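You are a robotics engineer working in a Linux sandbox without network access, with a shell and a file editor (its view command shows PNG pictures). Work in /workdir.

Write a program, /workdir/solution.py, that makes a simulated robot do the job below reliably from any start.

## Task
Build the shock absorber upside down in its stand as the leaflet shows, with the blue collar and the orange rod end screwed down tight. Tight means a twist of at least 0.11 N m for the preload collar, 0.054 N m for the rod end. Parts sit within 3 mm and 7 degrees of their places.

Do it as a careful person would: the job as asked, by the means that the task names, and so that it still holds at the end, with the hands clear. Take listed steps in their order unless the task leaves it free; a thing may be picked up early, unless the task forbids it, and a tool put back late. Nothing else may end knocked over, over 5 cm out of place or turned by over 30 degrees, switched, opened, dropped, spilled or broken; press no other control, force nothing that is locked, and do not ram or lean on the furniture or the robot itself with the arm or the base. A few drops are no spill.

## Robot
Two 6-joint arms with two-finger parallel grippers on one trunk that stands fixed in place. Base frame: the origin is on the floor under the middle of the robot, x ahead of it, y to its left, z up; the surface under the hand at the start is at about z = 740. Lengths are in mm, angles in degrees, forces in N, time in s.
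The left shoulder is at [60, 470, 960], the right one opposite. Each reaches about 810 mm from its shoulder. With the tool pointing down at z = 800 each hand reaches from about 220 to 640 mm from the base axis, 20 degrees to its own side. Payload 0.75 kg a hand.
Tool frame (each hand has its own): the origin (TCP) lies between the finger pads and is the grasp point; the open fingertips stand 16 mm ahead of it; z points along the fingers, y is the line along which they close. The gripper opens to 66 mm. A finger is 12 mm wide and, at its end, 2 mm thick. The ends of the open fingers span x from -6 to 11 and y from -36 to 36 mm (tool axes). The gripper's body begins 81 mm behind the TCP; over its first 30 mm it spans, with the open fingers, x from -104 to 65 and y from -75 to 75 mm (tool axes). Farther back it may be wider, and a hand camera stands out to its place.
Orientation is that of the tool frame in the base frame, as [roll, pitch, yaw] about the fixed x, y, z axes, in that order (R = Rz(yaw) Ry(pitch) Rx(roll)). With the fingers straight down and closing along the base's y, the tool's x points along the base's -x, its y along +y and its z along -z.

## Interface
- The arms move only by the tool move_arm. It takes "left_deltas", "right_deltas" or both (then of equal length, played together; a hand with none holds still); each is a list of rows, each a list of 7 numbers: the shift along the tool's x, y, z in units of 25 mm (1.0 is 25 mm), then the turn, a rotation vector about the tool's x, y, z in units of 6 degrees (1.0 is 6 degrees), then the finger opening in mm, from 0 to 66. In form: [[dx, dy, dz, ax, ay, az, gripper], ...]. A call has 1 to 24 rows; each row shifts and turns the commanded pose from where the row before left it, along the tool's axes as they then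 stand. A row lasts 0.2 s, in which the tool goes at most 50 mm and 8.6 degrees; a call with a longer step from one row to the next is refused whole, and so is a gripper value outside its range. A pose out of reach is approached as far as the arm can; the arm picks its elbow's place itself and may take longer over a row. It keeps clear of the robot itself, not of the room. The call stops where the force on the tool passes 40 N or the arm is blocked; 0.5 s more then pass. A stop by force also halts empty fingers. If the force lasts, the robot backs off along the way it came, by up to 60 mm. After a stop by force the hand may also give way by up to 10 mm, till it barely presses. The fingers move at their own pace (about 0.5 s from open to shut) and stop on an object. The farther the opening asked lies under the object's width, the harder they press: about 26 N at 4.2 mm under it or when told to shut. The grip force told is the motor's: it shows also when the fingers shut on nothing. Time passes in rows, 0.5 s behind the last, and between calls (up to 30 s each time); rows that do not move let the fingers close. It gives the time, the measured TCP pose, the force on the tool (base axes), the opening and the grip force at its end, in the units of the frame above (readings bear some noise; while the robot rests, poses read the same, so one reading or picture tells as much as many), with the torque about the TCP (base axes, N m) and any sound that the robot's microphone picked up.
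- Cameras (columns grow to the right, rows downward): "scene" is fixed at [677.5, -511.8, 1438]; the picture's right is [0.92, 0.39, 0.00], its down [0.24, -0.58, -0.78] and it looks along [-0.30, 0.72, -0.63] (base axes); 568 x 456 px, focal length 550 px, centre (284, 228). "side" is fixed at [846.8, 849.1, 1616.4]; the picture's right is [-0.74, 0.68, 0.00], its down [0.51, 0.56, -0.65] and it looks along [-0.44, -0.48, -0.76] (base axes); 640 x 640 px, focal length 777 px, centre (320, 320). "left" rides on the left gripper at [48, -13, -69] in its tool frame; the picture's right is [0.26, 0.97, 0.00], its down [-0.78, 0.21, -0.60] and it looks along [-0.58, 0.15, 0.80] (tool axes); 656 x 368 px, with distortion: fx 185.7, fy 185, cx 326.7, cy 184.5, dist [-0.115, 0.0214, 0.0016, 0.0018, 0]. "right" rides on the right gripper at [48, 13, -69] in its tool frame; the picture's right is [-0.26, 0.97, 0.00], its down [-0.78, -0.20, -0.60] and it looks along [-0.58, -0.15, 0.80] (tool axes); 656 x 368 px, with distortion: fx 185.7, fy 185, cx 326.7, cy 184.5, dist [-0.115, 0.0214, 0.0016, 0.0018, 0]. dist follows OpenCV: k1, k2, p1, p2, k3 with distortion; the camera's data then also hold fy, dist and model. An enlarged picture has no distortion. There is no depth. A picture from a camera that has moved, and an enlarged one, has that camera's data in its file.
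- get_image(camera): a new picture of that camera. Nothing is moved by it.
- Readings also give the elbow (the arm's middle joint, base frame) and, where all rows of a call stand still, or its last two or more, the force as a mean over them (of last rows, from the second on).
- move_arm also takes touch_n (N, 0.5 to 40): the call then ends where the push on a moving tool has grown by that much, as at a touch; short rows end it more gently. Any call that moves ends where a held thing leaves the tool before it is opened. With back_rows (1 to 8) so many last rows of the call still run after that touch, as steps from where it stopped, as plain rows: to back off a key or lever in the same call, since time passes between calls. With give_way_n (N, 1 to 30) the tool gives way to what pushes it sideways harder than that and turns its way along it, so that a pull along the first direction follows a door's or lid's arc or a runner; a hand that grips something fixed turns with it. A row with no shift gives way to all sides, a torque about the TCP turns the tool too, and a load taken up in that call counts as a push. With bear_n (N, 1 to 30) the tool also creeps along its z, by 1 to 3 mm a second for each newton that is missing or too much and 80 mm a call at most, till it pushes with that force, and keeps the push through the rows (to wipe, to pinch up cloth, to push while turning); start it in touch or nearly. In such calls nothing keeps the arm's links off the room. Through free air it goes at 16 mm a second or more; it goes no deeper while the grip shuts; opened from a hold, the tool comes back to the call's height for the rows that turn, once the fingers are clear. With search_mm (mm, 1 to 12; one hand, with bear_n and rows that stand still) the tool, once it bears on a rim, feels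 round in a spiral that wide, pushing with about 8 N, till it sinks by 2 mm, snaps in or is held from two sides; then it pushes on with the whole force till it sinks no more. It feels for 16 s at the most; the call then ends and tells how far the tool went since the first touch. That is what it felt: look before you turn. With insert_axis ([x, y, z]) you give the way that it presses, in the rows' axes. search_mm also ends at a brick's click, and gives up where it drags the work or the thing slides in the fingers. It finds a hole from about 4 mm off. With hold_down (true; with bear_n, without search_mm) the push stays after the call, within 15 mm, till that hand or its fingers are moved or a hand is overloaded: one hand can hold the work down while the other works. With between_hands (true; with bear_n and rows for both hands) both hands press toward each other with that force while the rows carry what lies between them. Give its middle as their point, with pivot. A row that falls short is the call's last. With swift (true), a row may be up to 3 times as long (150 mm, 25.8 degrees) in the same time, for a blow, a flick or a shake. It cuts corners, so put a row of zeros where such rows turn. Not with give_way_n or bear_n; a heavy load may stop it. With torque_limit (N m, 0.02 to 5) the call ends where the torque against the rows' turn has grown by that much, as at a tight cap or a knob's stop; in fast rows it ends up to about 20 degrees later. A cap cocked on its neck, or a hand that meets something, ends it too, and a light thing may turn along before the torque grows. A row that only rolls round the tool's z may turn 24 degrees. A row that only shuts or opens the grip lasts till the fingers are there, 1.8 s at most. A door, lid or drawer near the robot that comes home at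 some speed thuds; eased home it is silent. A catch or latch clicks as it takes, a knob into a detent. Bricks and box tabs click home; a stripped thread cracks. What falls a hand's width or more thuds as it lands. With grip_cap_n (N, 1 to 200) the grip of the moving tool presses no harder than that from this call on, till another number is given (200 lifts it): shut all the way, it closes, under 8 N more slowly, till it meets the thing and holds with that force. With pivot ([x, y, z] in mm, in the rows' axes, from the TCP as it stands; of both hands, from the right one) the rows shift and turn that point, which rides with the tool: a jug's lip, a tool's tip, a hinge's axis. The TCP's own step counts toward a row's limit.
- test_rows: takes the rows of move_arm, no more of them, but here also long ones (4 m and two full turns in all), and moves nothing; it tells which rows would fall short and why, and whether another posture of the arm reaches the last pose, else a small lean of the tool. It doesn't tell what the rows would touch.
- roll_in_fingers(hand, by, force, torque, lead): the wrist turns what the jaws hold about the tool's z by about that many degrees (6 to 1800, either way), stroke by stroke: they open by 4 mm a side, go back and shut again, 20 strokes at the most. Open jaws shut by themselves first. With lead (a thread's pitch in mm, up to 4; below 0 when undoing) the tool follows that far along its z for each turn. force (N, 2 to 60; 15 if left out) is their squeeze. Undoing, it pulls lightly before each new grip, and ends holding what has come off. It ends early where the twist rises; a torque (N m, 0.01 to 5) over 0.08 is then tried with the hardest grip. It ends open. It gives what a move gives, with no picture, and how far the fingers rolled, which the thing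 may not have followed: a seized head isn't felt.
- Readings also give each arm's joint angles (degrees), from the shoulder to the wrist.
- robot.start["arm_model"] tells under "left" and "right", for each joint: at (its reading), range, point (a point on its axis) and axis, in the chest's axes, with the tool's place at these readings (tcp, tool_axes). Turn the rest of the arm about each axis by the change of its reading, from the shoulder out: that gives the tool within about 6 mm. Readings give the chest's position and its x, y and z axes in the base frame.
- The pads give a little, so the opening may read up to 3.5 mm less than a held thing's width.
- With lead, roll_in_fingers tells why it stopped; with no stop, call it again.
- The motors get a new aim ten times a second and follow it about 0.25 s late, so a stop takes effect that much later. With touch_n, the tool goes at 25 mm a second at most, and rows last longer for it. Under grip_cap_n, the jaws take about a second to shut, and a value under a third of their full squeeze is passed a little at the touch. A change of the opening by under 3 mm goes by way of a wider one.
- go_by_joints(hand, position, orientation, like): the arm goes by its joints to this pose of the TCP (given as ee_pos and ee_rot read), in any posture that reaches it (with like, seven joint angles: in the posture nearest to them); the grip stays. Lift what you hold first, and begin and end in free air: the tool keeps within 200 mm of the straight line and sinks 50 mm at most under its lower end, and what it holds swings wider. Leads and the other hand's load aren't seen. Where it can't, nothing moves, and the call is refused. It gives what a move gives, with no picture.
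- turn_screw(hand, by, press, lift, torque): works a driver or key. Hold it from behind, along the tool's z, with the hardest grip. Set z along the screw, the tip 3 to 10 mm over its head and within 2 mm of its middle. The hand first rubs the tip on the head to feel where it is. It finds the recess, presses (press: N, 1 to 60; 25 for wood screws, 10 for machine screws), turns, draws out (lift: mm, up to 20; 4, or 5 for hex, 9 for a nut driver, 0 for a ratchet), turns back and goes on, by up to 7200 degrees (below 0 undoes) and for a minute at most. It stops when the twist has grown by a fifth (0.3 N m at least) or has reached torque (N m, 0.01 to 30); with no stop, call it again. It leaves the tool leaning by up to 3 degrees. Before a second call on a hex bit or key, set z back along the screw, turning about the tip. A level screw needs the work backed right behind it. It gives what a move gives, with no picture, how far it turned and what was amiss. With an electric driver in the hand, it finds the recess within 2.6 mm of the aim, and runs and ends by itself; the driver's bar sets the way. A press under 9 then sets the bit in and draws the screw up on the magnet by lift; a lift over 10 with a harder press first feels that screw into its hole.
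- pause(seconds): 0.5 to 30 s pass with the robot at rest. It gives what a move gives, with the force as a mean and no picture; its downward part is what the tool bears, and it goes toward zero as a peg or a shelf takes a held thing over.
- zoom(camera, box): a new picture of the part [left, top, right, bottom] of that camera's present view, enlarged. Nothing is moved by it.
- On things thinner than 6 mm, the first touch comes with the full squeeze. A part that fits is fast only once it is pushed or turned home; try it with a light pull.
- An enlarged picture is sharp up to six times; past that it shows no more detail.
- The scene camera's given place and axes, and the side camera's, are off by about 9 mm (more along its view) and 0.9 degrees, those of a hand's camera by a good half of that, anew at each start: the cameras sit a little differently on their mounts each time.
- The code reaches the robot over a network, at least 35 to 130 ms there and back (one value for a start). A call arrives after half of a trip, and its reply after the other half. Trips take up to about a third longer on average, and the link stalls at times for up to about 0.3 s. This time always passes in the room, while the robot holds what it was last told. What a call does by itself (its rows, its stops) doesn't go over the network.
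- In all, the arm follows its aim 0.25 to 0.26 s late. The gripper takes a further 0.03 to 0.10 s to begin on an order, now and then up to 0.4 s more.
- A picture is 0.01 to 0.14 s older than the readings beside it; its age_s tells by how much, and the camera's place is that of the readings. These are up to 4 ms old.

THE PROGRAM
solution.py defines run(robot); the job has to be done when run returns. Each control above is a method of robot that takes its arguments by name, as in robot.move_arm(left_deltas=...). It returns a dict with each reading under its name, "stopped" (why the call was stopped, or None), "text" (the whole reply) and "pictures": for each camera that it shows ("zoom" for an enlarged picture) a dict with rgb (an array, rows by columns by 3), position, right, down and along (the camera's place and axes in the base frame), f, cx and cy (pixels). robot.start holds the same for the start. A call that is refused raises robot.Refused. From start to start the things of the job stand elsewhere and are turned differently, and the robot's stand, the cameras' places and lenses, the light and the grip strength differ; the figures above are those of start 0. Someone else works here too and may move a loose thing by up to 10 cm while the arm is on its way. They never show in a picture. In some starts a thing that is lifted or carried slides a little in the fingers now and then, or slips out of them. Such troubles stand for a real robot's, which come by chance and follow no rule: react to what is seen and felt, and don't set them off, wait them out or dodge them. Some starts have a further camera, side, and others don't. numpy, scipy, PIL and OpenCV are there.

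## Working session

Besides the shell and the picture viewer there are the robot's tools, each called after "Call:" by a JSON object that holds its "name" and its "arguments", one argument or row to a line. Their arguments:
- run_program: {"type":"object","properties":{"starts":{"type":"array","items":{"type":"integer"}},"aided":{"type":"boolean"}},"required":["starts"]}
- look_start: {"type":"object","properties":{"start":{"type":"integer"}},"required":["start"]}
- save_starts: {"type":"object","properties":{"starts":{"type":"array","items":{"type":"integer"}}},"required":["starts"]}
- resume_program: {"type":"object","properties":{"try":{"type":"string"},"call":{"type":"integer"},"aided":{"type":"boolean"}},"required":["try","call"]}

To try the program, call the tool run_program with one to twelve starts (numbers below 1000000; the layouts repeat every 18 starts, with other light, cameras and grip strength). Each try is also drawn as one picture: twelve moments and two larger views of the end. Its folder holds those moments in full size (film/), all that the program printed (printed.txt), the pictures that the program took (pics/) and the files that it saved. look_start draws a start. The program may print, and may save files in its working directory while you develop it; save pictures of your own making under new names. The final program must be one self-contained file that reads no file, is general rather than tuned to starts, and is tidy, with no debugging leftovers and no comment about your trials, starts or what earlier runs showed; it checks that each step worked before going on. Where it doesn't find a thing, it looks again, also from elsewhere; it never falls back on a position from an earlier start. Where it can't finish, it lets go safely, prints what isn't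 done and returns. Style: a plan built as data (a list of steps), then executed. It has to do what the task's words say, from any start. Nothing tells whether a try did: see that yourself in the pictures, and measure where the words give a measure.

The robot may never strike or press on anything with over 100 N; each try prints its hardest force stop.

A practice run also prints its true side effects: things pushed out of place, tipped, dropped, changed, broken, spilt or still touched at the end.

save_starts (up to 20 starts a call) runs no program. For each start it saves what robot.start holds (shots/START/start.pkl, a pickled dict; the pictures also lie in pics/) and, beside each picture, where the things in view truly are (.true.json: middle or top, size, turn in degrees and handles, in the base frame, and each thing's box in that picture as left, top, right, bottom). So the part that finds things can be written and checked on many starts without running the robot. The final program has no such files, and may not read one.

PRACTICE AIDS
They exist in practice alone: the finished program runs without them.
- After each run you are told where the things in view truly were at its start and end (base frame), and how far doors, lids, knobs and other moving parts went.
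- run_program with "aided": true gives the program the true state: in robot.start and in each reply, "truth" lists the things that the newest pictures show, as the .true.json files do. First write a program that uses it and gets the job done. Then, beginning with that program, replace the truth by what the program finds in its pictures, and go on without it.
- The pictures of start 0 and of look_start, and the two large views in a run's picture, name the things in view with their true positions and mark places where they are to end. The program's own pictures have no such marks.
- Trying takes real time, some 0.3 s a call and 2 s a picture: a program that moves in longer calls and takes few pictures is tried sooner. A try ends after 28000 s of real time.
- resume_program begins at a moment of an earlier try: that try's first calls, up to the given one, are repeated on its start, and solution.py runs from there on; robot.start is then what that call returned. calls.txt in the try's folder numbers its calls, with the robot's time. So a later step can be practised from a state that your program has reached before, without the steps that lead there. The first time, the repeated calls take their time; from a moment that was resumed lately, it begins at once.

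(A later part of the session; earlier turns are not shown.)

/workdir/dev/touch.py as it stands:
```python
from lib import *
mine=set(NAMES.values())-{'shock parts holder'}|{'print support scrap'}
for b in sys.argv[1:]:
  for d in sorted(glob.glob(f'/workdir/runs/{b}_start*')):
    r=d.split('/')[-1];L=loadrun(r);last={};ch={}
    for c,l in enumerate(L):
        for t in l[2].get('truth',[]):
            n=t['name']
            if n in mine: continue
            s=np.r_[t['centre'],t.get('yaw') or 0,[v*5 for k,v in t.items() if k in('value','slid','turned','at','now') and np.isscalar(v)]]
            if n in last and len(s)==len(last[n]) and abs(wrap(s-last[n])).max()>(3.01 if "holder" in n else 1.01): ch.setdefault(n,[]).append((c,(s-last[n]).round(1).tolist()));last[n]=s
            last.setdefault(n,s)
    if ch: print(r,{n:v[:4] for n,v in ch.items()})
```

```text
truly, at the end (base frame, mm): shock stand middle [455.0, 97.0, 755.0], turned -95.0 degrees; shock body middle [455.0, 97.0, 813.0], turned -99.0 degrees; bump stop middle [455.0, 97.0, 832.0], turned 123.0 degrees; coil spring middle [455.0, 96.0, 821.0], turned 116.0 degrees; spring seat middle [455.0, 97.0, 855.0], turned -108.0 degrees; preload collar middle [455.0, 97.0, 785.0], turned 115.0 degrees; rod end middle [455.0, 97.0, 875.0], turned -141.0 degrees; leaflet middle [447.0, 486.0, 873.0], turned -87.0 degrees; sandpaper sheet middle [433.0, -496.0, 741.0], its own corners [[456.0, -444.0, 740.0], [377.0, -486.0, 740.0], [410.0, -548.0, 740.0], [489.0, -506.0, 740.0]], 100% lying open; left front truck wheel middle [354.0, -656.0, 793.0], turned to 0.0 degrees (shut 0.0, open 360.0); soldering station middle [617.0, -500.0, 794.0], turned -90.0 degrees
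truly, parts that move: transmitter power switch turns from -12 (shut) to 12 (open) degrees: -12 at the start, -12 to -12 on the way, -12 at the end; throttle lever slides from -22 (shut) to 22 (open) mm: -0 at the start, -0 to -0 on the way, -0 at the end; steering wheel turns from -35 (shut) to 35 (open) degrees: -0 at the start, -0 to -0 on the way, -0 at the end; left front truck wheel turns from 0 (shut) to 360 (open) degrees: 0 at the start, 0 to 0 on the way, 0 at the end; soldering station switch turns from -12 (shut) to 12 (open) degrees: -12 at the start, -12 to -12 on the way, -12 at the end
The shock absorber is built.

start 151: the program ran to its end; ended at 1298 s after 817 calls; force stops 0; side effects: none; picture: runs/033_start151/film.png
truly, at the start (base frame, mm): shock stand middle [467.0, 225.0, 755.0], turned 9.0 degrees; shock body middle [462.0, 42.0, 804.0], turned -90.0 degrees; bump stop middle [502.0, -26.0, 745.0], turned 53.0 degrees; coil spring middle [324.0, 85.0, 772.0], turned 108.0 degrees; spring seat middle [380.0, -72.0, 752.0], turned 132.0 degrees; preload collar middle [438.0, 129.0, 744.0], turned 80.0 degrees; rod end middle [329.0, -8.0, 753.0], turned -117.0 degrees; shock parts holder middle [430.0, -8.0, 751.0], turned -90.0 degrees; transmitter power switch middle [578.0, -108.0, 780.0], turned to -12.0 degrees (shut -12.0, open 12.0); throttle lever middle [590.0, -71.0, 796.0], slid to -0.0 (shut -22.0, open 22.0); steering wheel middle [596.0, -155.0, 789.0], turned to -0.0 degrees (shut -35.0, open 35.0); transmitter battery middle [613.0, -105.0, 786.0], turned -86.0 degrees; radio transmitter middle [607.0, -114.0, 788.0], turned -86.0 degrees; lamp board jig middle [585.0, 40.0, 749.0], turned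 -90.0 degrees; iron cord middle [534.0, -325.0, 748.0]; soldering iron middle [652.0, -265.0, 788.0], turned -90.0 degrees
truly, at the end (base frame, mm): shock stand middle [481.0, 174.0, 755.0], turned 4.0 degrees; shock body middle [481.0, 174.0, 813.0], turned 0.0 degrees; bump stop middle [481.0, 174.0, 832.0], turned -172.0 degrees; coil spring middle [481.0, 174.0, 821.0], turned 131.0 degrees; spring seat middle [481.0, 174.0, 855.0], turned 132.0 degrees; preload collar middle [481.0, 174.0, 785.0], turned 58.0 degrees; rod end middle [481.0, 174.0, 875.0], turned 16.0 degrees; temperature dial middle [462.0, -452.0, 816.0], turned to 0.0 degrees (shut 0.0, open 240.0); tie rod middle [388.0, -573.0, 806.0], slid to 0.0 (shut -8.0, open 8.0); leaflet middle [414.0, 582.0, 873.0], turned -93.0 degrees; soldering station switch middle [444.0, -404.0, 762.0], turned to -12.0 degrees (shut -12.0, open 12.0); sandpaper sheet middle [383.0, -446.0, 741.0], its own corners [[406.0, -394.0, 740.0], [327.0, -436.0, 740.0], [360.0, -498.0, 740.0], [439.0, -456.0, 740.0]], 100% lying open; left front truck wheel middle [304.0, -606.0, 793.0], turned to 0.0 degrees (shut 0.0, open 360.0); soldering station middle [567.0, -449.0, 794.0], turned -90.0 degrees; right front truck wheel middle [496.0, -606.0, 793.0], turned to 0.0 degrees (shut 0.0, open 360.0); iron cord middle [534.0, -325.0, 748.0]
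truly, parts that move: transmitter power switch turns from -12 (shut) to 12 (open) degrees: -12 at the start, -12 to -12 on the way, -12 at the end; throttle lever slides from -22 (shut) to 22 (open) mm: -0 at the start, -0 to 0.1 on the way, 0 at the end; steering wheel turns from -35 (shut) to 35 (open) degrees: -0 at the start, -0 to -0 on the way, -0 at the end; temperature dial turns from 0 (shut) to 240 (open) degrees: 0 at the start, 0 to 0 on the way, 0 at the end; left tow shackle turns from 0 (shut) to 100 (open) degrees: 0 at the start, 0 to 0 on the way, 0 at the end; right tow shackle turns from 0 (shut) to 100 (open) degrees: 0 at the start, 0 to 0 on the way, 0 at the end; soldering station switch turns from -12 (shut) to 12 (open) degrees: -12 at the start, -12 to -12 on the way, -12 at the end; tie rod slides from -8 (shut) to 8 (open) mm: 0 at the start, 0 to 0 on the way, 0 at the end
put the bump stop on: the right arm was stopped: stopped in row 6 (right hand): the held thing left the tool; the commanded pose is now the measured one
The shock absorber is built.

start 153: the program ran to its end; ended at 1685 s after 748 calls; force stops 0; side effects: none; picture: runs/033_start153/film.png
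truly, at the start (base frame, mm): shock stand middle [502.0, 119.0, 755.0], turned 50.0 degrees; shock body middle [533.0, 1.0, 804.0], turned -93.0 degrees; bump stop middle [444.0, -51.0, 751.0], turned -149.0 degrees; coil spring middle [367.0, -3.0, 772.0], turned 68.0 degrees; spring seat middle [547.0, -181.0, 746.0], turned 172.0 degrees; preload collar middle [478.0, -154.0, 744.0], turned 76.0 degrees; rod end middle [517.0, -80.0, 759.0], turned -102.0 degrees; shock parts holder middle [499.0, -48.0, 751.0], turned -93.0 degrees; transmitter power switch middle [628.0, -158.0, 780.0], turned to -12.0 degrees (shut -12.0, open 12.0); throttle lever middle [640.0, -121.0, 796.0], slid to -0.0 (shut -22.0, open 22.0); steering wheel middle [646.0, -205.0, 789.0], turned to -0.0 degrees (shut -35.0, open 35.0); transmitter battery middle [663.0, -155.0, 786.0], turned -86.0 degrees; radio transmitter middle [657.0, -164.0, 788.0], turned -86.0 degrees; soldering station switch middle [494.0, -454.0, 762.0], turned to -12.0 degrees (shut -12.0, open 12.0); iron cord middle [584.0, -375.0, 748.0]; soldering iron middle [702.0, -315.0, 788.0], turned -90.0 degrees
truly, at the end (base frame, mm): shock stand middle [435.0, 103.0, 755.0], turned 46.0 degrees; shock body middle [360.0, 177.0, 751.0], turned -133.0 degrees; bump stop middle [435.0, 102.0, 773.0], turned -148.0 degrees; coil spring middle [367.0, -3.0, 772.0], turned 68.0 degrees; spring seat middle [547.0, -181.0, 746.0], turned 172.0 degrees; preload collar middle [379.0, 158.0, 756.0], turned 76.0 degrees; rod end middle [508.0, -76.0, 759.0], turned -104.0 degrees; leaflet middle [449.0, 504.0, 873.0], turned -96.0 degrees; left tow shackle middle [422.0, -560.0, 827.0], turned to 0.0 degrees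 (shut 0.0, open 100.0); right tow shackle middle [478.0, -560.0, 827.0], turned to 0.0 degrees (shut 0.0, open 100.0); temperature dial middle [512.0, -502.0, 816.0], turned to 0.0 degrees (shut 0.0, open 240.0); soldering station switch middle [494.0, -454.0, 762.0], turned to -12.0 degrees (shut -12.0, open 12.0); sandpaper sheet middle [433.0, -496.0, 741.0], its own corners [[456.0, -444.0, 740.0], [377.0, -486.0, 740.0], [410.0, -548.0, 740.0], [489.0, -506.0, 740.0]], 100% lying open; tie rod middle [438.0, -623.0, 806.0], slid to 0.0 (shut -8.0, open 8.0); left front truck wheel middle [354.0, -656.0, 793.0], turned to 0.0 degrees (shut 0.0, open 360.0); left steering knuckle middle [380.0, -653.0, 795.0], turned to 0.0 degrees (shut -14.0, open 14.0)
truly, parts that move: transmitter power switch turns from -12 (shut) to 12 (open) degrees: -12 at the start, -12 to -12 on the way, -12 at the end; throttle lever slides from -22 (shut) to 22 (open) mm: -0 at the start, -0 to -0 on the way, -0 at the end; steering wheel turns from -35 (shut) to 35 (open) degrees: -0 at the start, -0 to -0 on the way, -0 at the end; soldering station switch turns from -12 (shut) to 12 (open) degrees: -12 at the start, -12 to -12 on the way, -12 at the end; temperature dial turns from 0 (shut) to 240 (open) degrees: 0 at the start, 0 to 0 on the way, 0 at the end; left tow shackle turns from 0 (shut) to 100 (open) degrees: 0 at the start, 0 to 0 on the way, 0 at the end; right tow shackle turns from 0 (shut) to 100 (open) degrees: 0 at the start, 0 to 0 on the way, 0 at the end; tie rod slides from -8 (shut) to 8 (open) mm: 0 at the start, 0 to 0 on the way, 0 at the end
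keep the stand within reach: the fingers missed the stand
put the bump stop on: the bump stop is not where it was
put the bump stop on: the bump stop is not where it was
put the bump stop on: the bump stop is not where it was
put the bump stop on: cannot find the bump stop
put the bump stop on: the bump stop is not where it was
put the bump stop on: the bump stop is not where it was
Not done: put the bump stop on; put the coil spring on; put the spring seat on; put the rod end on; screw the rod end tight; look the finished shock over; take the hands clear

start 155: the program ran to its end; ended at 999 s after 783 calls; force stops 0; side effects: none; picture: runs/033_start155/film.png
truly, at the start (base frame, mm): shock stand middle [363.0, 130.0, 755.0], turned -123.0 degrees; shock body middle [483.0, -77.0, 804.0], turned -94.0 degrees; bump stop middle [453.0, 190.0, 745.0], turned -49.0 degrees; coil spring middle [491.0, 0.0, 752.0], turned 175.0 degrees; spring seat middle [315.0, -82.0, 746.0], turned 4.0 degrees; preload collar middle [501.0, -205.0, 750.0], turned 99.0 degrees; rod end middle [444.0, -109.0, 759.0], turned 90.0 degrees; leaflet middle [407.0, 448.0, 873.0], turned -96.0 degrees; shock parts holder middle [448.0, -125.0, 751.0], turned -94.0 degrees; throttle lever middle [590.0, -171.0, 796.0], slid to -0.0 (shut -22.0, open 22.0); spare tailgate middle [593.0, 264.0, 745.0], turned -101.0 degrees; transmitter power switch middle [578.0, -208.0, 780.0], turned to -12.0 degrees (shut -12.0, open 12.0); lamp board jig middle [585.0, -60.0, 749.0], turned -90.0 degrees; transmitter battery middle [613.0, -205.0, 786.0], turned -86.0 degrees
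truly, at the end (base frame, mm): shock stand middle [368.0, 125.0, 755.0], turned -125.0 degrees; shock body middle [368.0, 125.0, 813.0], turned -128.0 degrees; bump stop middle [453.0, 190.0, 745.0], turned -49.0 degrees; coil spring middle [491.0, 0.0, 752.0], turned 175.0 degrees; spring seat middle [315.0, -82.0, 746.0], turned 4.0 degrees; preload collar middle [368.0, 125.0, 785.0], turned -24.0 degrees; rod end middle [443.0, -111.0, 759.0], turned 89.0 degrees; leaflet middle [407.0, 448.0, 873.0], turned -96.0 degrees; temperature dial middle [462.0, -552.0, 816.0], turned to 0.0 degrees (shut 0.0, open 240.0); soldering station switch middle [444.0, -504.0, 762.0], turned to -12.0 degrees (shut -12.0, open 12.0); sandpaper sheet middle [383.0, -546.0, 741.0], its own corners [[406.0, -494.0, 740.0], [327.0, -536.0, 740.0], [360.0, -598.0, 740.0], [439.0, -556.0, 740.0]], 100% lying open; soldering station middle [567.0, -550.0, 794.0], turned -90.0 degrees; iron cord middle [534.0, -425.0, 748.0]; left front truck wheel middle [304.0, -706.0, 793.0], turned to 0.0 degrees (shut 0.0, open 360.0)
truly, parts that move: throttle lever slides from -22 (shut) to 22 (open) mm: -0 at the start, -0 to -0 on the way, -0 at the end; transmitter power switch turns from -12 (shut) to 12 (open) degrees: -12 at the start, -12 to -12 on the way, -12 at the end; steering wheel turns from -35 (shut) to 35 (open) degrees: -0 at the start, -0 to -0 on the way, 0 at the end; temperature dial turns from 0 (shut) to 240 (open) degrees: 0 at the start, 0 to 0 on the way, 0 at the end; soldering station switch turns from -12 (shut) to 12 (open) degrees: -12 at the start, -12 to -12 on the way, -12 at the end; left front truck wheel turns from 0 (shut) to 360 (open) degrees: 0 at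 the start, 0 to 0 on the way, 0 at the end
put the preload collar on: the preload collar has slipped from the fingers
screw the preload collar tight: the preload collar turns without getting tight
screw the preload collar tight: the preload collar turns without getting tight
screw the preload collar tight: the preload collar turns without getting tight
screw the preload collar tight: the preload collar turns without getting tight
screw the preload collar tight: the preload collar turns without getting tight
screw the preload collar tight: the preload collar turns without getting tight
Not done: screw the preload collar tight; keep the stand within reach; put the bump stop on; put the coil spring on; put the spring seat on; put the rod end on; screw the rod end tight; look the finished shock over; take the hands clear

start 157: the program ran to its end; ended at 1179 s after 766 calls; force stops 0; side effects: none; picture: runs/033_start157/film.png
truly, at the start (base frame, mm): shock stand middle [465.0, 11.0, 755.0], turned 103.0 degrees; shock body middle [473.0, -102.0, 804.0], turned -90.0 degrees; bump stop middle [449.0, -313.0, 745.0], turned 44.0 degrees; coil spring middle [378.0, 60.0, 772.0], turned -139.0 degrees; spring seat middle [500.0, -318.0, 746.0], turned -4.0 degrees; preload collar middle [322.0, -131.0, 744.0], turned -127.0 degrees; rod end middle [331.0, 1.0, 753.0], turned 168.0 degrees; shock parts holder middle [440.0, -152.0, 751.0], turned -90.0 degrees; transmitter power switch middle [578.0, -258.0, 780.0], turned to -12.0 degrees (shut -12.0, open 12.0); throttle lever middle [590.0, -221.0, 796.0], slid to -0.0 (shut -22.0, open 22.0); steering wheel middle [596.0, -305.0, 789.0], turned to -0.0 degrees (shut -35.0, open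 35.0); transmitter battery middle [613.0, -255.0, 786.0], turned -86.0 degrees; radio transmitter middle [607.0, -264.0, 788.0], turned -86.0 degrees; spare hood middle [611.0, 50.0, 744.0], turned -77.0 degrees; lamp board jig middle [585.0, -110.0, 749.0], turned -90.0 degrees; soldering iron middle [652.0, -415.0, 788.0], turned -90.0 degrees
truly, at the end (base frame, mm): shock stand middle [449.0, 36.0, 755.0], turned 96.0 degrees; shock body middle [449.0, 36.0, 813.0], turned -87.0 degrees; bump stop middle [449.0, 36.0, 832.0], turned -157.0 degrees; coil spring middle [449.0, 36.0, 821.0], turned -157.0 degrees; spring seat middle [449.0, 36.0, 855.0], turned 153.0 degrees; preload collar middle [449.0, 36.0, 785.0], turned -113.0 degrees; rod end middle [449.0, 36.0, 875.0], turned -174.0 degrees; leaflet middle [400.0, 423.0, 873.0], turned -86.0 degrees; temperature dial middle [462.0, -602.0, 816.0], turned to 0.0 degrees (shut 0.0, open 240.0); left tow shackle middle [372.0, -660.0, 827.0], turned to 0.0 degrees (shut 0.0, open 100.0); soldering station switch middle [444.0, -554.0, 762.0], turned to -12.0 degrees (shut -12.0, open 12.0); right tow shackle middle [428.0, -660.0, 827.0], turned to 0.0 degrees (shut 0.0, open 100.0); soldering station middle [567.0, -600.0, 794.0], turned -90.0 degrees; sandpaper sheet middle [383.0, -596.0, 741.0], its own corners [[406.0, -544.0, 740.0], [327.0, -586.0, 740.0], [360.0, -648.0, 740.0], [439.0, -606.0, 740.0]], 100% lying open; iron cord middle [534.0, -475.0, 748.0]; steering wheel middle [596.0, -305.0, 789.0], turned to -0.0 degrees (shut -35.0, open 35.0)
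truly, parts that move: transmitter power switch turns from -12 (shut) to 12 (open) degrees: -12 at the start, -12 to -12 on the way, -12 at the end; throttle lever slides from -22 (shut) to 22 (open) mm: -0 at the start, -0 to -0 on the way, -0 at the end; steering wheel turns from -35 (shut) to 35 (open) degrees: -0 at the start, -0 to -0 on the way, -0 at the end; temperature dial turns from 0 (shut) to 240 (open) degrees: 0 at the start, 0 to 0 on the way, 0 at the end; left tow shackle turns from 0 (shut) to 100 (open) degrees: 0 at the start, 0 to 0 on the way, 0 at the end; soldering station switch turns from -12 (shut) to 12 (open) degrees: -12 at the start, -12 to -12 on the way, -12 at the end; right tow shackle turns from 0 (shut) to 100 (open) degrees: 0 at the start, 0 to 0 on the way, 0 at the end
keep the stand within reach: no hand can get at the stand
keep the stand within reach: no hand can get at the stand
keep the stand within reach: no hand can get at the stand
screw the rod end tight: the fingers missed the rod end
The shock absorber is built.

start 158: the program ran to its end; ended at 1331 s after 780 calls; force stops 0; side effects: none; picture: runs/033_start158/film.png
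truly, at the start (base frame, mm): shock stand middle [341.0, 84.0, 755.0], turned -82.0 degrees; shock body middle [403.0, -114.0, 804.0], turned -94.0 degrees; bump stop middle [263.0, 14.0, 745.0], turned 31.0 degrees; coil spring middle [412.0, -330.0, 772.0], turned -99.0 degrees; spring seat middle [350.0, -57.0, 746.0], turned -142.0 degrees; preload collar middle [251.0, -195.0, 744.0], turned -1.0 degrees; rod end middle [450.0, -20.0, 753.0], turned 143.0 degrees; shock parts holder middle [367.0, -162.0, 751.0], turned -94.0 degrees; throttle lever middle [540.0, -221.0, 796.0], slid to -0.0 (shut -22.0, open 22.0); transmitter power switch middle [528.0, -258.0, 780.0], turned to -12.0 degrees (shut -12.0, open 12.0); lamp board jig middle [535.0, -110.0, 749.0], turned -90.0 degrees; leaflet middle [366.0, 366.0, 873.0], turned -91.0 degrees; transmitter battery middle [563.0, -255.0, 786.0], turned -86.0 degrees; steering wheel middle [546.0, -305.0, 789.0], turned to -0.0 degrees (shut -35.0, open 35.0); radio transmitter middle [557.0, -264.0, 788.0], turned -86.0 degrees; lamp lead middle [600.0, -147.0, 744.0]
truly, at the end (base frame, mm): shock stand middle [325.0, 62.0, 755.0], turned -85.0 degrees; shock body middle [325.0, 62.0, 813.0], turned 91.0 degrees; bump stop middle [325.0, 61.0, 832.0], turned -55.0 degrees; coil spring middle [324.0, 61.0, 821.0], turned -107.0 degrees; spring seat middle [325.0, 61.0, 855.0], turned -46.0 degrees; preload collar middle [325.0, 62.0, 785.0], turned -118.0 degrees; rod end middle [325.0, 62.0, 875.0], turned 138.0 degrees; leaflet middle [366.0, 366.0, 873.0], turned -91.0 degrees; temperature dial middle [412.0, -602.0, 816.0], turned to 0.0 degrees (shut 0.0, open 240.0); left tow shackle middle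 [322.0, -660.0, 827.0], turned to 0.0 degrees (shut 0.0, open 100.0); soldering station switch middle [394.0, -554.0, 762.0], turned to -12.0 degrees (shut -12.0, open 12.0); right tow shackle middle [378.0, -660.0, 827.0], turned to 0.0 degrees (shut 0.0, open 100.0); soldering station middle [517.0, -600.0, 794.0], turned -90.0 degrees; steering wheel middle [546.0, -305.0, 789.0], turned to -0.0 degrees (shut -35.0, open 35.0); iron cord middle [484.0, -475.0, 748.0]; sandpaper sheet middle [333.0, -596.0, 741.0], its own corners [[356.0, -544.0, 740.0], [277.0, -586.0, 740.0], [310.0, -648.0, 740.0], [389.0, -606.0, 740.0]], 100% lying open
truly, parts that move: throttle lever slides from -22 (shut) to 22 (open) mm: -0 at the start, -0 to -0 on the way, -0 at the end; transmitter power switch turns from -12 (shut) to 12 (open) degrees: -12 at the start, -12 to -12 on the way, -12 at the end; steering wheel turns from -35 (shut) to 35 (open) degrees: -0 at the start, -0 to -0 on the way, -0 at the end; temperature dial turns from 0 (shut) to 240 (open) degrees: 0 at the start, 0 to 0 on the way, 0 at the end; soldering station switch turns from -12 (shut) to 12 (open) degrees: -12 at the start, -12 to -12 on the way, -12 at the end; left tow shackle turns from 0 (shut) to 100 (open) degrees: 0 at the start, 0 to 0 on the way, 0 at the end; right tow shackle turns from 0 (shut) to 100 (open) degrees: 0 at the start, 0 to 0 on the way, 0 at the end
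put the preload collar on: the preload collar is not where it was
The shock absorber is built.

start 161: the program ran to its end; ended at 1066 s after 700 calls; force stops 0; side effects: none; picture: runs/033_start161/film.png
truly, at the start (base frame, mm): shock stand middle [346.0, 226.0, 755.0], turned -167.0 degrees; shock body middle [366.0, -10.0, 804.0], turned -83.0 degrees; bump stop middle [239.0, 42.0, 745.0], turned 61.0 degrees; coil spring middle [270.0, -205.0, 772.0], turned -144.0 degrees; spring seat middle [323.0, 75.0, 746.0], turned 89.0 degrees; preload collar middle [232.0, -50.0, 744.0], turned -9.0 degrees; rod end middle [398.0, 93.0, 753.0], turned -134.0 degrees; shock parts holder middle [341.0, -64.0, 751.0], turned -83.0 degrees; lamp board jig middle [485.0, -10.0, 749.0], turned -90.0 degrees; throttle lever middle [490.0, -121.0, 796.0], slid to -0.0 (shut -22.0, open 22.0); transmitter power switch middle [478.0, -158.0, 780.0], turned to -12.0 degrees (shut -12.0, open 12.0); transmitter battery middle [513.0, -155.0, 786.0], turned -86.0 degrees; print support scrap middle [558.0, 18.0, 747.0], turned -60.0 degrees; lamp lead middle [550.0, -47.0, 744.0]; spare hood middle [511.0, 151.0, 744.0], turned -77.0 degrees; radio transmitter middle [507.0, -164.0, 788.0], turned -86.0 degrees
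truly, at the end (base frame, mm): shock stand middle [344.0, 204.0, 755.0], turned -172.0 degrees; shock body middle [344.0, 204.0, 813.0], turned 5.0 degrees; bump stop middle [344.0, 204.0, 832.0], turned 46.0 degrees; coil spring middle [343.0, 204.0, 821.0], turned -38.0 degrees; spring seat middle [344.0, 204.0, 855.0], turned 67.0 degrees; preload collar middle [344.0, 204.0, 785.0], turned 102.0 degrees; rod end middle [344.0, 204.0, 875.0], turned -42.0 degrees; leaflet middle [286.0, 510.0, 873.0], turned -91.0 degrees; temperature dial middle [362.0, -502.0, 816.0], turned to 0.0 degrees (shut 0.0, open 240.0); left tow shackle middle [272.0, -560.0, 827.0], turned to 0.0 degrees (shut 0.0, open 100.0); right tow shackle middle [328.0, -560.0, 827.0], turned to 0.0 degrees (shut 0.0, open 100.0); soldering station middle [467.0, -499.0, 794.0], turned -90.0 degrees; sandpaper sheet middle [283.0, -496.0, 741.0], its own corners [[306.0, -444.0, 740.0], [227.0, -486.0, 740.0], [260.0, -548.0, 740.0], [339.0, -506.0, 740.0]], 100% lying open; iron cord middle [434.0, -375.0, 748.0]; soldering iron middle [552.0, -315.0, 788.0], turned -90.0 degrees; steering wheel middle [496.0, -205.0, 789.0], turned to -0.0 degrees (shut -35.0, open 35.0)
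truly, parts that move: throttle lever slides from -22 (shut) to 22 (open) mm: -0 at the start, -0 to -0 on the way, -0 at the end; transmitter power switch turns from -12 (shut) to 12 (open) degrees: -12 at the start, -12 to -12 on the way, -12 at the end; steering wheel turns from -35 (shut) to 35 (open) degrees: -0 at the start, -0 to -0 on the way, -0 at the end; temperature dial turns from 0 (shut) to 240 (open) degrees: 0 at the start, 0 to 0 on the way, 0 at the end; right tow shackle turns from 0 (shut) to 100 (open) degrees: 0 at the start, 0 to 0 on the way, 0 at the end; left tow shackle turns from 0 (shut) to 100 (open) degrees: 0 at the start, 0 to 0 on the way, 0 at the end; soldering station switch turns from -12 (shut) to 12 (open) degrees: -12 at the start, -12 to -12 on the way, -12 at the end; tie rod slides from -8 (shut) to 8 (open) mm: 0 at the start, 0 to 0 on the way, 0 at the end
The shock absorber is built.

start 162: the program ran to its end; ended at 1097 s after 727 calls; force stops 0; side effects: none; picture: runs/033_start162/film.png
truly, at the start (base frame, mm): shock stand middle [352.0, 237.0, 755.0], turned 163.0 degrees; shock body middle [413.0, 45.0, 804.0], turned -90.0 degrees; bump stop middle [320.0, -178.0, 745.0], turned -29.0 degrees; coil spring middle [398.0, 115.0, 772.0], turned -135.0 degrees; spring seat middle [316.0, 12.0, 749.0], turned -116.0 degrees; preload collar middle [299.0, 150.0, 744.0], turned 94.0 degrees; rod end middle [458.0, -77.0, 753.0], turned 86.0 degrees; shock parts holder middle [381.0, -5.0, 751.0], turned -90.0 degrees; transmitter power switch middle [528.0, -108.0, 780.0], turned to -12.0 degrees (shut -12.0, open 12.0); throttle lever middle [540.0, -71.0, 796.0], slid to -0.0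 (shut -22.0, open 22.0); steering wheel middle [546.0, -155.0, 789.0], turned to -0.0 degrees (shut -35.0, open 35.0); transmitter battery middle [563.0, -105.0, 786.0], turned -86.0 degrees; spare hood middle [561.0, 201.0, 744.0], turned -77.0 degrees; radio transmitter middle [557.0, -114.0, 788.0], turned -86.0 degrees; lamp board jig middle [535.0, 40.0, 749.0], turned -90.0 degrees; soldering iron middle [602.0, -265.0, 788.0], turned -90.0 degrees
truly, at the end (base frame, mm): shock stand middle [356.0, 228.0, 755.0], turned 157.0 degrees; shock body middle [356.0, 228.0, 813.0], turned -27.0 degrees; bump stop middle [356.0, 229.0, 832.0], turned -1.0 degrees; coil spring middle [356.0, 228.0, 821.0], turned -131.0 degrees; spring seat middle [356.0, 228.0, 855.0], turned -177.0 degrees; preload collar middle [356.0, 228.0, 785.0], turned 108.0 degrees; rod end middle [356.0, 228.0, 875.0], turned -177.0 degrees; left tow shackle middle [322.0, -510.0, 827.0], turned to 0.0 degrees (shut 0.0, open 100.0); temperature dial middle [412.0, -452.0, 816.0], turned to 0.0 degrees (shut 0.0, open 240.0); soldering station switch middle [394.0, -404.0, 762.0], turned to -12.0 degrees (shut -12.0, open 12.0); tie rod middle [338.0, -573.0, 806.0], slid to 0.0 (shut -8.0, open 8.0); soldering station middle [517.0, -449.0, 794.0], turned -90.0 degrees; leaflet middle [343.0, 601.0, 873.0], turned -89.0 degrees; sandpaper sheet middle [333.0, -446.0, 741.0], its own corners [[356.0, -394.0, 740.0], [277.0, -436.0, 740.0], [310.0, -498.0, 740.0], [389.0, -456.0, 740.0]], 100% lying open; left front truck wheel middle [254.0, -606.0, 793.0], turned to 0.0 degrees (shut 0.0, open 360.0); iron cord middle [484.0, -325.0, 748.0]
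truly, parts that move: transmitter power switch turns from -12 (shut) to 12 (open) degrees: -12 at the start, -12 to -12 on the way, -12 at the end; throttle lever slides from -22 (shut) to 22 (open) mm: -0 at the start, -0 to -0 on the way, -0 at the end; steering wheel turns from -35 (shut) to 35 (open) degrees: -0 at the start, -0 to -0 on the way, -0 at the end; temperature dial turns from 0 (shut) to 240 (open) degrees: 0 at the start, 0 to 0 on the way, 0 at the end; left tow shackle turns from 0 (shut) to 100 (open) degrees: 0 at the start, 0 to 0 on the way, 0 at the end; right tow shackle turns from 0 (shut) to 100 (open) degrees: 0 at the start, 0 to 0 on the way, 0 at the end; soldering station switch turns from -12 (shut) to 12 (open) degrees: -12 at the start, -12 to -12 on the way, -12 at the end; tie rod slides from -8 (shut) to 8 (open) mm: 0 at the start, 0 to 0 on the way, 0 at the end
The shock absorber is built.

start 163: the program ran to its end; ended at 1502 s after 898 calls; force stops 0; side effects: none; picture: runs/033_start163/film.png
truly, at the start (base frame, mm): shock stand middle [459.0, 65.0, 755.0], turned 167.0 degrees; shock body middle [491.0, -60.0, 804.0], turned -93.0 degrees; bump stop middle [413.0, 170.0, 745.0], turned -108.0 degrees; coil spring middle [371.0, -17.0, 753.0], turned -98.0 degrees; spring seat middle [342.0, -277.0, 746.0], turned 93.0 degrees; preload collar middle [326.0, 4.0, 744.0], turned 166.0 degrees; rod end middle [430.0, -110.0, 759.0], turned -109.0 degrees; transmitter power switch middle [578.0, -208.0, 780.0], turned to -12.0 degrees (shut -12.0, open 12.0); throttle lever middle [590.0, -171.0, 796.0], slid to -0.0 (shut -22.0, open 22.0); steering wheel middle [596.0, -255.0, 789.0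], turned to -0.0 degrees (shut -35.0, open 35.0); transmitter battery middle [613.0, -205.0, 786.0], turned -86.0 degrees; shock parts holder middle [456.0, -108.0, 751.0], turned -93.0 degrees; radio transmitter middle [607.0, -214.0, 788.0], turned -86.0 degrees; soldering iron middle [652.0, -365.0, 788.0], turned -90.0 degrees; iron cord middle [534.0, -425.0, 748.0]; lamp board jig middle [585.0, -60.0, 749.0], turned -90.0 degrees
truly, at the end (base frame, mm): shock stand middle [424.0, 82.0, 755.0], turned 156.0 degrees; shock body middle [424.0, 82.0, 813.0], turned -27.0 degrees; bump stop middle [424.0, 82.0, 832.0], turned -135.0 degrees; coil spring middle [423.0, 83.0, 821.0], turned -88.0 degrees; spring seat middle [424.0, 83.0, 855.0], turned 103.0 degrees; preload collar middle [424.0, 82.0, 785.0], turned 138.0 degrees; rod end middle [424.0, 82.0, 875.0], turned -12.0 degrees; leaflet middle [421.0, 516.0, 873.0], turned -89.0 degrees; left tow shackle middle [372.0, -610.0, 827.0], turned to 0.0 degrees (shut 0.0, open 100.0); temperature dial middle [462.0, -552.0, 816.0], turned to 0.0 degrees (shut 0.0, open 240.0); soldering station switch middle [444.0, -504.0, 762.0], turned to -12.0 degrees (shut -12.0, open 12.0); sandpaper sheet middle [383.0, -546.0, 741.0], its own corners [[406.0, -494.0, 740.0], [327.0, -536.0, 740.0], [360.0, -598.0, 740.0], [439.0, -556.0, 740.0]], 100% lying open; soldering station middle [567.0, -550.0, 794.0], turned -90.0 degrees; iron cord middle [534.0, -425.0, 748.0]; left front truck wheel middle [304.0, -706.0, 793.0], turned to 0.0 degrees (shut 0.0, open 360.0); steering wheel middle [596.0, -255.0, 789.0], turned to -0.0 degrees (shut -35.0, open 35.0)
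truly, parts that move: transmitter power switch turns from -12 (shut) to 12 (open) degrees: -12 at the start, -12 to -12 on the way, -12 at the end; throttle lever slides from -22 (shut) to 22 (open) mm: -0 at the start, -0 to -0 on the way, -0 at the end; steering wheel turns from -35 (shut) to 35 (open) degrees: -0 at the start, -0 to -0 on the way, -0 at the end; temperature dial turns from 0 (shut) to 240 (open) degrees: 0 at the start, 0 to 0 on the way, 0 at the end; left tow shackle turns from 0 (shut) to 100 (open) degrees: 0 at the start, 0 to 0 on the way, 0 at the end; right tow shackle turns from 0 (shut) to 100 (open) degrees: 0 at the start, 0 to 0 on the way, 0 at the end; soldering station switch turns from -12 (shut) to 12 (open) degrees: -12 at the start, -12 to -12 on the way, -12 at the end; left steering knuckle turns from -14 (shut) to 14 (open) degrees: 0 at the start, 0 to 0 on the way, 0 at the end
put the preload collar on: the left arm was stopped: stopped in row 6 (left hand): the held thing left the tool; the commanded pose is now the measured one
put the spring seat on: the spring seat is not where it was
The shock absorber is built.
```

```bash
cd /workdir/dev; export OMP_NUM_THREADS=1 OPENBLAS_NUM_THREADS=1; python sum.py 033 | cut -c1-190 | grep -v "TROUBLE"; python touch.py 033
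```

```text
== 139 L13 real 2559 grip 34 ] [' [ 0.2 -0.3  0.1 -2.7 -1.7 -0.8] [-0.3 -0.3  0.5 -1.1  1.3 -0.1]']
    preload collar short by -1.0 -67:0.02/12 -59:0.11/16 -51:0.19/18 -48:0.17/15 -46:0.18/18 -43:0.21/17 -39:0.22/17 -37:0.28/18 -35:0.40/16
    rod end short by 0.0 75:0.00/8 83:0.04/3 90:0.04/9 98:0.10/3 101:0.07/9 109:0.11/5 113:0.10/3 115:0.19/9 117:0.31/12
    MOVED bump stop 305 [449.0, -313.0, 745.0] -> 306 [522.0, -367.0, 747.0] 90
== 147 L3 real 2512 grip 22 ] [' [ 1.7 -1.3  2.1 -4.1 -0.7  0.3] [ 0.7  0.3 -0.4 -1.  -0.1 -2.8]']
    preload collar short by 0.0 stand 60.0 gap 29.2 -108:-0.03/0 -102:0.14/17 -100:0.27/17 -96:0.20/18 -94:0.37/19
    rod end short by -1.0 -77:0.01/8 -69:0.06/5 -62:0.07/11 -54:0.13/10 -51:0.09/8 -48:0.09/10 -45:0.09/9 -42:0.18/9 -40:0.28/9
== 148 L4 real 2248 grip 34 ] [' [-0.5 -0.7  1.3  2.2  0.3  2.6] [-0.4 -0.5  0.4  2.9 -0.1  2.3]']
    preload collar short by 4.0 74.0 gap 30.0 -149:-0.00/1 -144:0.12/15 -136:0.18/15 -133:0.18/14 -130:0.27/14 -127:0.25/14
    rod end short by 0.0 z 875.0 stand 73.0 gap 6.9 -28:-0.02/-0 -22:0.23/3 -20:0.37/11
== 149 L5 real 2066 grip 32 ] [' [-0.5 -0.2  0.4  3.2  0.7 -1.8] [ 0.7  0.7 -1.  -0.6 -0.2  2.3]']
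    preload collar short by 1.0 23:0.17/14 26:0.14/15 30:0.15/15 32:0.18/13 35:0.24/17 38:0.19/13 41:0.23/14 43:0.33/16 46:0.32/17
    rod end short by -1.0 68:0.02/7 76:0.05/10 84:0.09/9 87:0.11/8 90:0.16/8 92:0.15/8 95:0.14/8 98:0.16/8 100:0.32/9
== 151 L7 real 2444 grip 26 ] [' [-0.1 -0.2  0.3  0.7 -0.8 -2.6] [-0.4  0.  -0.2  1.8 -0.6 -3. ]']
    364    !! stopped in row 6 (right hand): the held thing left the tool; the commanded pose is now the measured one
    preload collar short by 0.0 8.0 gap 29.4 -157:0.02/1 -150:0.05/10 -143:0.17/13 -139:0.10/13 -132:0.28/15 -129:0.34/16
    rod end short by -1.0 3:0.03/3 11:0.03/8 19:0.05/9 26:0.05/9 34:0.14/7 37:0.13/7 40:0.12/10 43:0.20/9 45:0.28/6
    MOVED bump stop 408 [501.0, -24.0, 746.0] -> 409 [512.0, -99.0, 747.0] 89
== 153 L9 real 2786 grip 34 ] [' [ 0.1 -0.5  0.8 -0.2  1.1 -0.9] [ 0.2 -0.2  0.2 -0.4  1.3 -2.8]']
    preload collar short by -1.0 -65:0.09/16 -58:0.09/16 -50:0.11/15 -42:0.22/17 -40:0.25/14 -36:0.27/15 -34:0.26/14 -31:0.31/14 -28:0.33/12
    MOVED preload collar 141 [478.0, -154.0, 744.0] -> 142 [401.0, -198.0, 744.0] 0
    MOVED preload collar 395 [435.0, 104.0, 785.0] -> 396 [433.0, 108.0, 800.0] 1
    MOVED shock body 402 [432.0, 110.0, 828.0] -> 403 [360.0, 176.0, 753.0] 97
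    MOVED preload collar 402 [433.0, 109.0, 800.0] -> 403 [379.0, 156.0, 756.0] 97
    MOVED bump stop 420 [435.0, 104.0, 827.0] -> 421 [435.0, 102.0, 773.0] 145
== 155 L11 real 2245 grip 32 ] [' [-0.1  0.4 -0.3 -0.4 -1.3 -0.4] [ 2.3  0.8 -0.7 -6.9 -1.1  1.4]']
== 157 L13 real 2263 grip 34 ] [' [ 0.3 -0.4  0.4 -2.7 -1.8 -0.8] [-0.2 -0.1  0.4 -1.2  1.4 -0.1]']
    preload collar short by 0.0 -26.0 z 785.0 stand 98.0 gap 30.2 -160:-0.00/-0 -155:0.36/10
    rod end short by 1.0 85:0.01/5 92:0.01/7 100:0.01/10 108:0.07/11 116:0.07/7 124:0.13/2 127:0.10/10 129:0.21/13 132:0.29/4
== 158 L14 real 2588 grip 25 ] [' [ 0.4  0.1  0.3  1.   0.1 -0.8] [ 0.6 -0.   0.2  0.4 -2.9 -0.8]']
    preload collar short by 0.0 -19:0.08/14 -10:0.05/15 -3:0.16/14 -0:0.11/15 7:0.18/16 10:0.23/16 13:0.25/16 16:0.24/17 18:0.44/14
    rod end short by -1.0 45.0 z 875.0 stand -85.0 gap 7.0 -17:-0.03/2 -11:0.29/4
    MOVED preload collar 185 [280.0, -53.0, 744.0] -> 186 [253.0, -117.0, 745.0] 0
== 161 L17 real 2123 grip 34 ] [' [-0.3 -0.3  0.3 -1.5 -4.   1.1] [-0.4 -0.4  0.5 -1.  -0.6 -2.8]']
    preload collar short by -1.0 z 785.0 stand -168.0 gap 31.0 -123:0.05/-2 -117:0.22/18 -114:0.24/12
    rod end short by -2.0 -36:0.06/-1 -29:0.12/7 -26:0.07/8 -18:0.10/9 -15:0.04/8 -7:0.11/9 -4:0.15/9 -1:0.12/8 1:0.28/8
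== 162 L0 real 2178 grip 34 ] [' [-1.3 -0.4  0.9  2.1 -1.5  1.9] [-0.9 -0.   1.3  1.   0.2 -1.3]']
    preload collar short by -1.0 -13:0.09/14 -5:0.15/13 -2:0.17/13 1:0.16/17 4:0.13/18 11:0.18/17 14:0.22/16 16:0.32/14 19:0.46/15
    rod end short by -1.0 109:0.04/5 117:0.09/8 120:0.08/6 128:0.10/6 131:0.14/7 134:0.11/9 137:0.16/8 139:0.17/8 141:0.34/7
== 163 L1 real 2691 grip 22 ] [' [-1.1  0.1  0.3  3.9  2.8  3.3] [-0.3 -0.3  0.4  2.   2.1  0.7]']
    202    !! stopped in row 6 (left hand): the held thing left the tool; the commanded pose is now the measured one
    preload collar short by -1.0 z 786.0 stand 158.0 gap 29.4 -151:0.01/0 -143:0.14/15 -138:0.50/13
    rod end short by -1.0 106:0.06/6 114:0.03/5 121:0.08/5 130:0.07/8 137:0.11/8 140:0.13/5 144:0.12/7 146:0.18/4 148:0.28/11
    MOVED spring seat 570 [342.0, -277.0, 746.0] -> 571 [420.0, -328.0, 746.0] 0
033_start151 {'shock parts holder': [(345, [6.0, 2.0, 0.0, -1.0]), (349, [-3.0, -4.0, 0.0, 0.0])], 'transmitter power switch': [(423, [2.0, 1.0, 0.0, 0.0, 0.0]), (425, [2.0, 1.0, 0.0, 0.0, 0.0]), (429, [2.0, 1.0, 0.0, 0.0, 0.0])], 'radio transmitter': [(423, [2.0, 1.0, 0.0, 1.0]), (425, [2.0, 2.0, 0.0, 1.0]), (426, [2.0, 1.0, 0.0, 1.0])], 'steering wheel': [(423, [2.0, 1.0, 0.0, 0.0, 0.0]), (425, [3.0, 2.0, 0.0, 0.0, 0.0]), (426, [2.0, 1.0, 0.0, 0.0, 0.0])], 'throttle lever': [(423, [2.0, 1.0, 0.0, 0.0, 0.0]), (426, [2.0, 2.0, 0.0, 0.0, 0.5])], 'transmitter battery': [(423, [2.0, 2.0, 0.0, 1.0]), (425, [2.0, 2.0, 0.0, 1.0]), (426, [2.0, 1.0, 0.0, 1.0])]}
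033_start153 {'shock parts holder': [(369, [-7.0, 2.0, 0.0, 0.0])]}
```

```bash
cd /workdir/runs; sed -n '/STEP keep the stand/,/STEP put the bump/p' 033_start153/trace.txt | cut -c1-200; sed -n '/slipped/,$p' 033_start155/trace.txt | grep -E "wind|slipped|STEP" | cut -c1-330 | head -16
```

```text
 304 STEP keep the stand within reach  t=586 real=1235 cpu=140 slid=[ 1.4 -3.   0. ]
 304     grasp stand 4.6 left direct=True lean 30 q [ -49.  -19.   42.   31.   75. -108.]
 306     travel left [465.  82. 853.] err [-1.7 -0.  -1.5] q [ -54.  -24.   35.   29.   86. -106.]
 307       see stand 0.82 [498.7 118.1 755.4] y45.1 t0.5 | err [-5.3  0.1  0.4] y46 t0
 307     grasp stand 4.3 left direct=True lean 30 q [ -49.  -21.   44.   32.   72. -106.]
 308     travel left [465.  84. 853.] err [ 0.5 -0.4 -1.1] q [ -54.  -26.   39.   30.   83. -104.]
 310       see stand 0.82 [497.7 117.6 755.6] y45.1 t0.2 | err [-6.3 -0.4  0.6] y46 t0
 311       settle [-1.5 -3.  13.7] [-0.6 -0.1  0.7] ang 0.4 F3
 314       settle [-2.4 -1.8  2.5] [ 2.1  0.2 -0.9] [ 0.4  0.4 -1.2] ang 0.2 F2
 315       see stand 0.86 [497.8 117.9 755.7] y45.0 t0.2 | err [-6.2 -0.1  0.7] y46 t0
 317       settle [ 0.3  0.1 -1.3] [-0.3 -0.2 -1.4] [-0.7  0.2 -0.8] ang 0.1 F-3
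 318       grip left 0 -> 27.2
 320       grip left 0 -> 27.7
 322       grip left 0 -> 28.1
keep the stand within reach: the fingers missed the stand
 324     grasp stand 8.4 left direct=True lean 30 q [ -49.  -21.   45.   32.   72. -106.]
 325     travel left [464.  84. 854.] err [ 1.4 -1.3  5.3] q [ -54.  -27.   39.   30.   83. -104.]
 326       see stand 0.83 [498.9 117.8 755.4] y44.6 t0.6 | err [-5.1  0.8  0.4] y45 t0
 326     grasp stand 8.3 left direct=True lean 30 q [ -49.  -21.   45.   32.   71. -106.]
 327     travel left [464.  84. 853.] err [0.4 1.3 0.1] q [ -54.  -26.   40.   30.   83. -104.]
 329       see stand 0.79 [498.1 118.  755.6] y44.8 t0.3 | err [-5.9  1.   0.6] y45 t0
 330       settle [-3.6 -2.7  7.2] [-0.8  0.3 -1.4] ang 0.2 F1
 332       settle [-2.6 -1.7  4.2] [ 0.2  0.5 -0.1] ang 0.2 F3
 333       see stand 0.78 [497.8 118.  755.8] y44.8 t0.2 | err [-6.2  1.   0.8] y45 t0
 333       settle [ 0.6  0.5 -0.4] ang 0.2 F0
 334       grip left 0 -> 27.2
 336       grip left 0 -> 26.9
 338       grip left 0 -> 27.0
 338       drag from [496.4 116.3 774.7]
 342       drag [-73.9 -18.1   0. ] to [426.4 102.5 774.5]
 345       see stand 0.80 [430.1 104.6 755.1] y45.3 t0.1 | err [-4.9  1.6  0.1] y46 t0
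 345 STEP put the bump stop on  t=654 real=1322 cpu=149 slid=[-66.3 -16.4   0. ]
put the preload collar on: the preload collar has slipped from the fingers
 290 STEP screw the preload collar tight  t=604 real=1294 cpu=157 slid=[-0.2  0.6  0. ]
 307     wind False 0 rel -136.0 z 785.0 stand -123.0 gap 30.8 -84:-0.02/1 25:0.01/2 135:0.06/4 156:0.01/4
 317     wind False 240 rel -12.0 z 785.0 stand -123.0 gap 30.8 -84:-0.05/-1 25:0.03/3 135:0.03/6 156:0.05/7
 328     wind False 480 rel 98.0 z 785.0 stand -124.0 gap 30.8 -93:-0.03/-2 15:0.05/8 125:0.06/9 157:0.08/8
 338     wind False 730 rel -152.0 z 785.0 stand -124.0 gap 30.0 -93:-0.03/0 16:0.06/8 126:0.03/7 157:0.03/6
 388     wind False 980 rel 32.0 z 785.0 stand -124.0 gap 30.0 -93:-0.06/0 -44:0.04/4 -36:0.11/13 -28:0.11/14 -20:0.10/16 -12:0.10/16 -4:0.14/15 -1:0.15/16 2:0.10/14 10:0.04/15 18:0.09/14 26:0.07/15 34:0.09/14 42:0.14/16 45:0.08/17 53:0.13/17 60:0.18/16 64:0.16/17 67:0.12/16 75:0.08/14 83:0.18/16 86:0.17/16 89:0.14/17 92:0.18/17
 467     wind False 1168 rel 152.0 z 785.0 stand -124.0 gap 30.0 -85:0.00/-1 -77:0.07/13 -70:0.13/13 -62:0.15/14 -59:0.15/14 -55:0.09/14 -48:0.11/15 -40:0.13/14 -32:0.12/14 -24:0.15/14 -21:0.12/13 -13:0.16/15 -10:0.15/15 -7:0.12/14 1:0.10/14 9:0.12/14 17:0.08/14 25:0.15/14 28:0.13/15 36:0.10/15 45:0.09/13 52:0.14/14 55:0.11/13 6
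 540     wind False 1407 rel -78.0 z 785.0 stand -124.0 gap 30.0 -85:0.02/1 -79:0.14/14 -75:0.11/14 -68:0.09/13 -60:0.09/13 -51:0.09/16 -43:0.09/15 -35:0.12/15 -27:0.08/16 -19:0.11/15 -11:0.10/15 -4:0.10/16 5:0.10/16 13:0.08/13 20:0.22/17 23:0.13/17 31:0.09/15 39:0.15/17 42:0.16/18 45:0.18/14 48:0.11/18 56:0.16/17 59:0.13/18 68:
 588     wind False 1637 rel 112.0 z 785.0 stand -124.0 gap 30.8 -85:-0.02/-1 -79:0.13/17 -71:0.10/17 -62:0.10/16 -54:0.12/17 -46:0.11/14 -38:0.09/13 -31:0.17/16 -27:0.09/15 -19:0.09/16 -11:0.11/14 -4:0.10/15 4:0.09/16 12:0.08/14 20:0.08/14 29:0.12/15 36:0.13/15 44:0.19/16 47:0.11/15 55:0.10/14 63:0.13/16 71:0.22/15 74:0.13/16 8
 608     wind False 1805 rel 87.0 z 785.0 stand -124.0 gap 30.0 -87:-0.06/-0 -81:0.06/12 -73:0.12/14 -65:0.15/14 -62:0.10/15 -54:0.12/14
 629     wind False 1838 rel 70.0 z 785.0 stand -124.0 gap 30.0 -94:-0.04/-1 -87:0.09/11 -79:0.11/16 -72:0.16/16 -68:0.17/15 -65:0.16/15
 676     wind False 1867 rel -70.0 z 785.0 stand -124.0 gap 30.8 -84:-0.06/-1 -78:0.09/14 -70:0.11/14 -62:0.15/13 -59:0.14/16 -56:0.08/16 -48:0.07/15 -40:0.09/13 -32:0.11/16 -24:0.12/16 -16:0.10/16 -8:0.08/15 0:0.13/15 7:0.16/15 11:0.11/15 19:0.11/16 26:0.20/16 30:0.09/17 37:0.20/14 41:0.12/15 48:0.20/14 52:0.12/15 60:0.24/16
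 704     wind False 2012 rel -113.0 z 785.0 stand -125.0 gap 30.5 -90:-0.04/-0 -84:0.14/17 -81:0.12/17 -73:0.14/15 -70:0.11/15 -62:0.15/14 -58:0.17/14 -56:0.13/13 -47:0.10/13 -39:0.04/10
 758     wind False 2064 rel 106.0 z 785.0 stand -125.0 gap 30.2 -88:-0.03/-0 -82:0.15/18 -79:0.20/15 -76:0.03/14 -68:0.10/13 -60:0.06/10 -52:0.11/16 -44:0.06/17 -36:0.16/16 -33:0.09/18 -25:0.13/16 -17:0.08/17 -9:0.14/16 -6:0.17/16 -3:0.12/16 5:0.09/16 12:0.18/16 16:0.14/18 19:0.11/16 26:0.16/17 30:0.14/18 32:0.22/18 36:0.13/17 
 781 STEP put down what is held  t=988 real=2238 cpu=173 slid=[ 4.6 -4.9  0. ]
```

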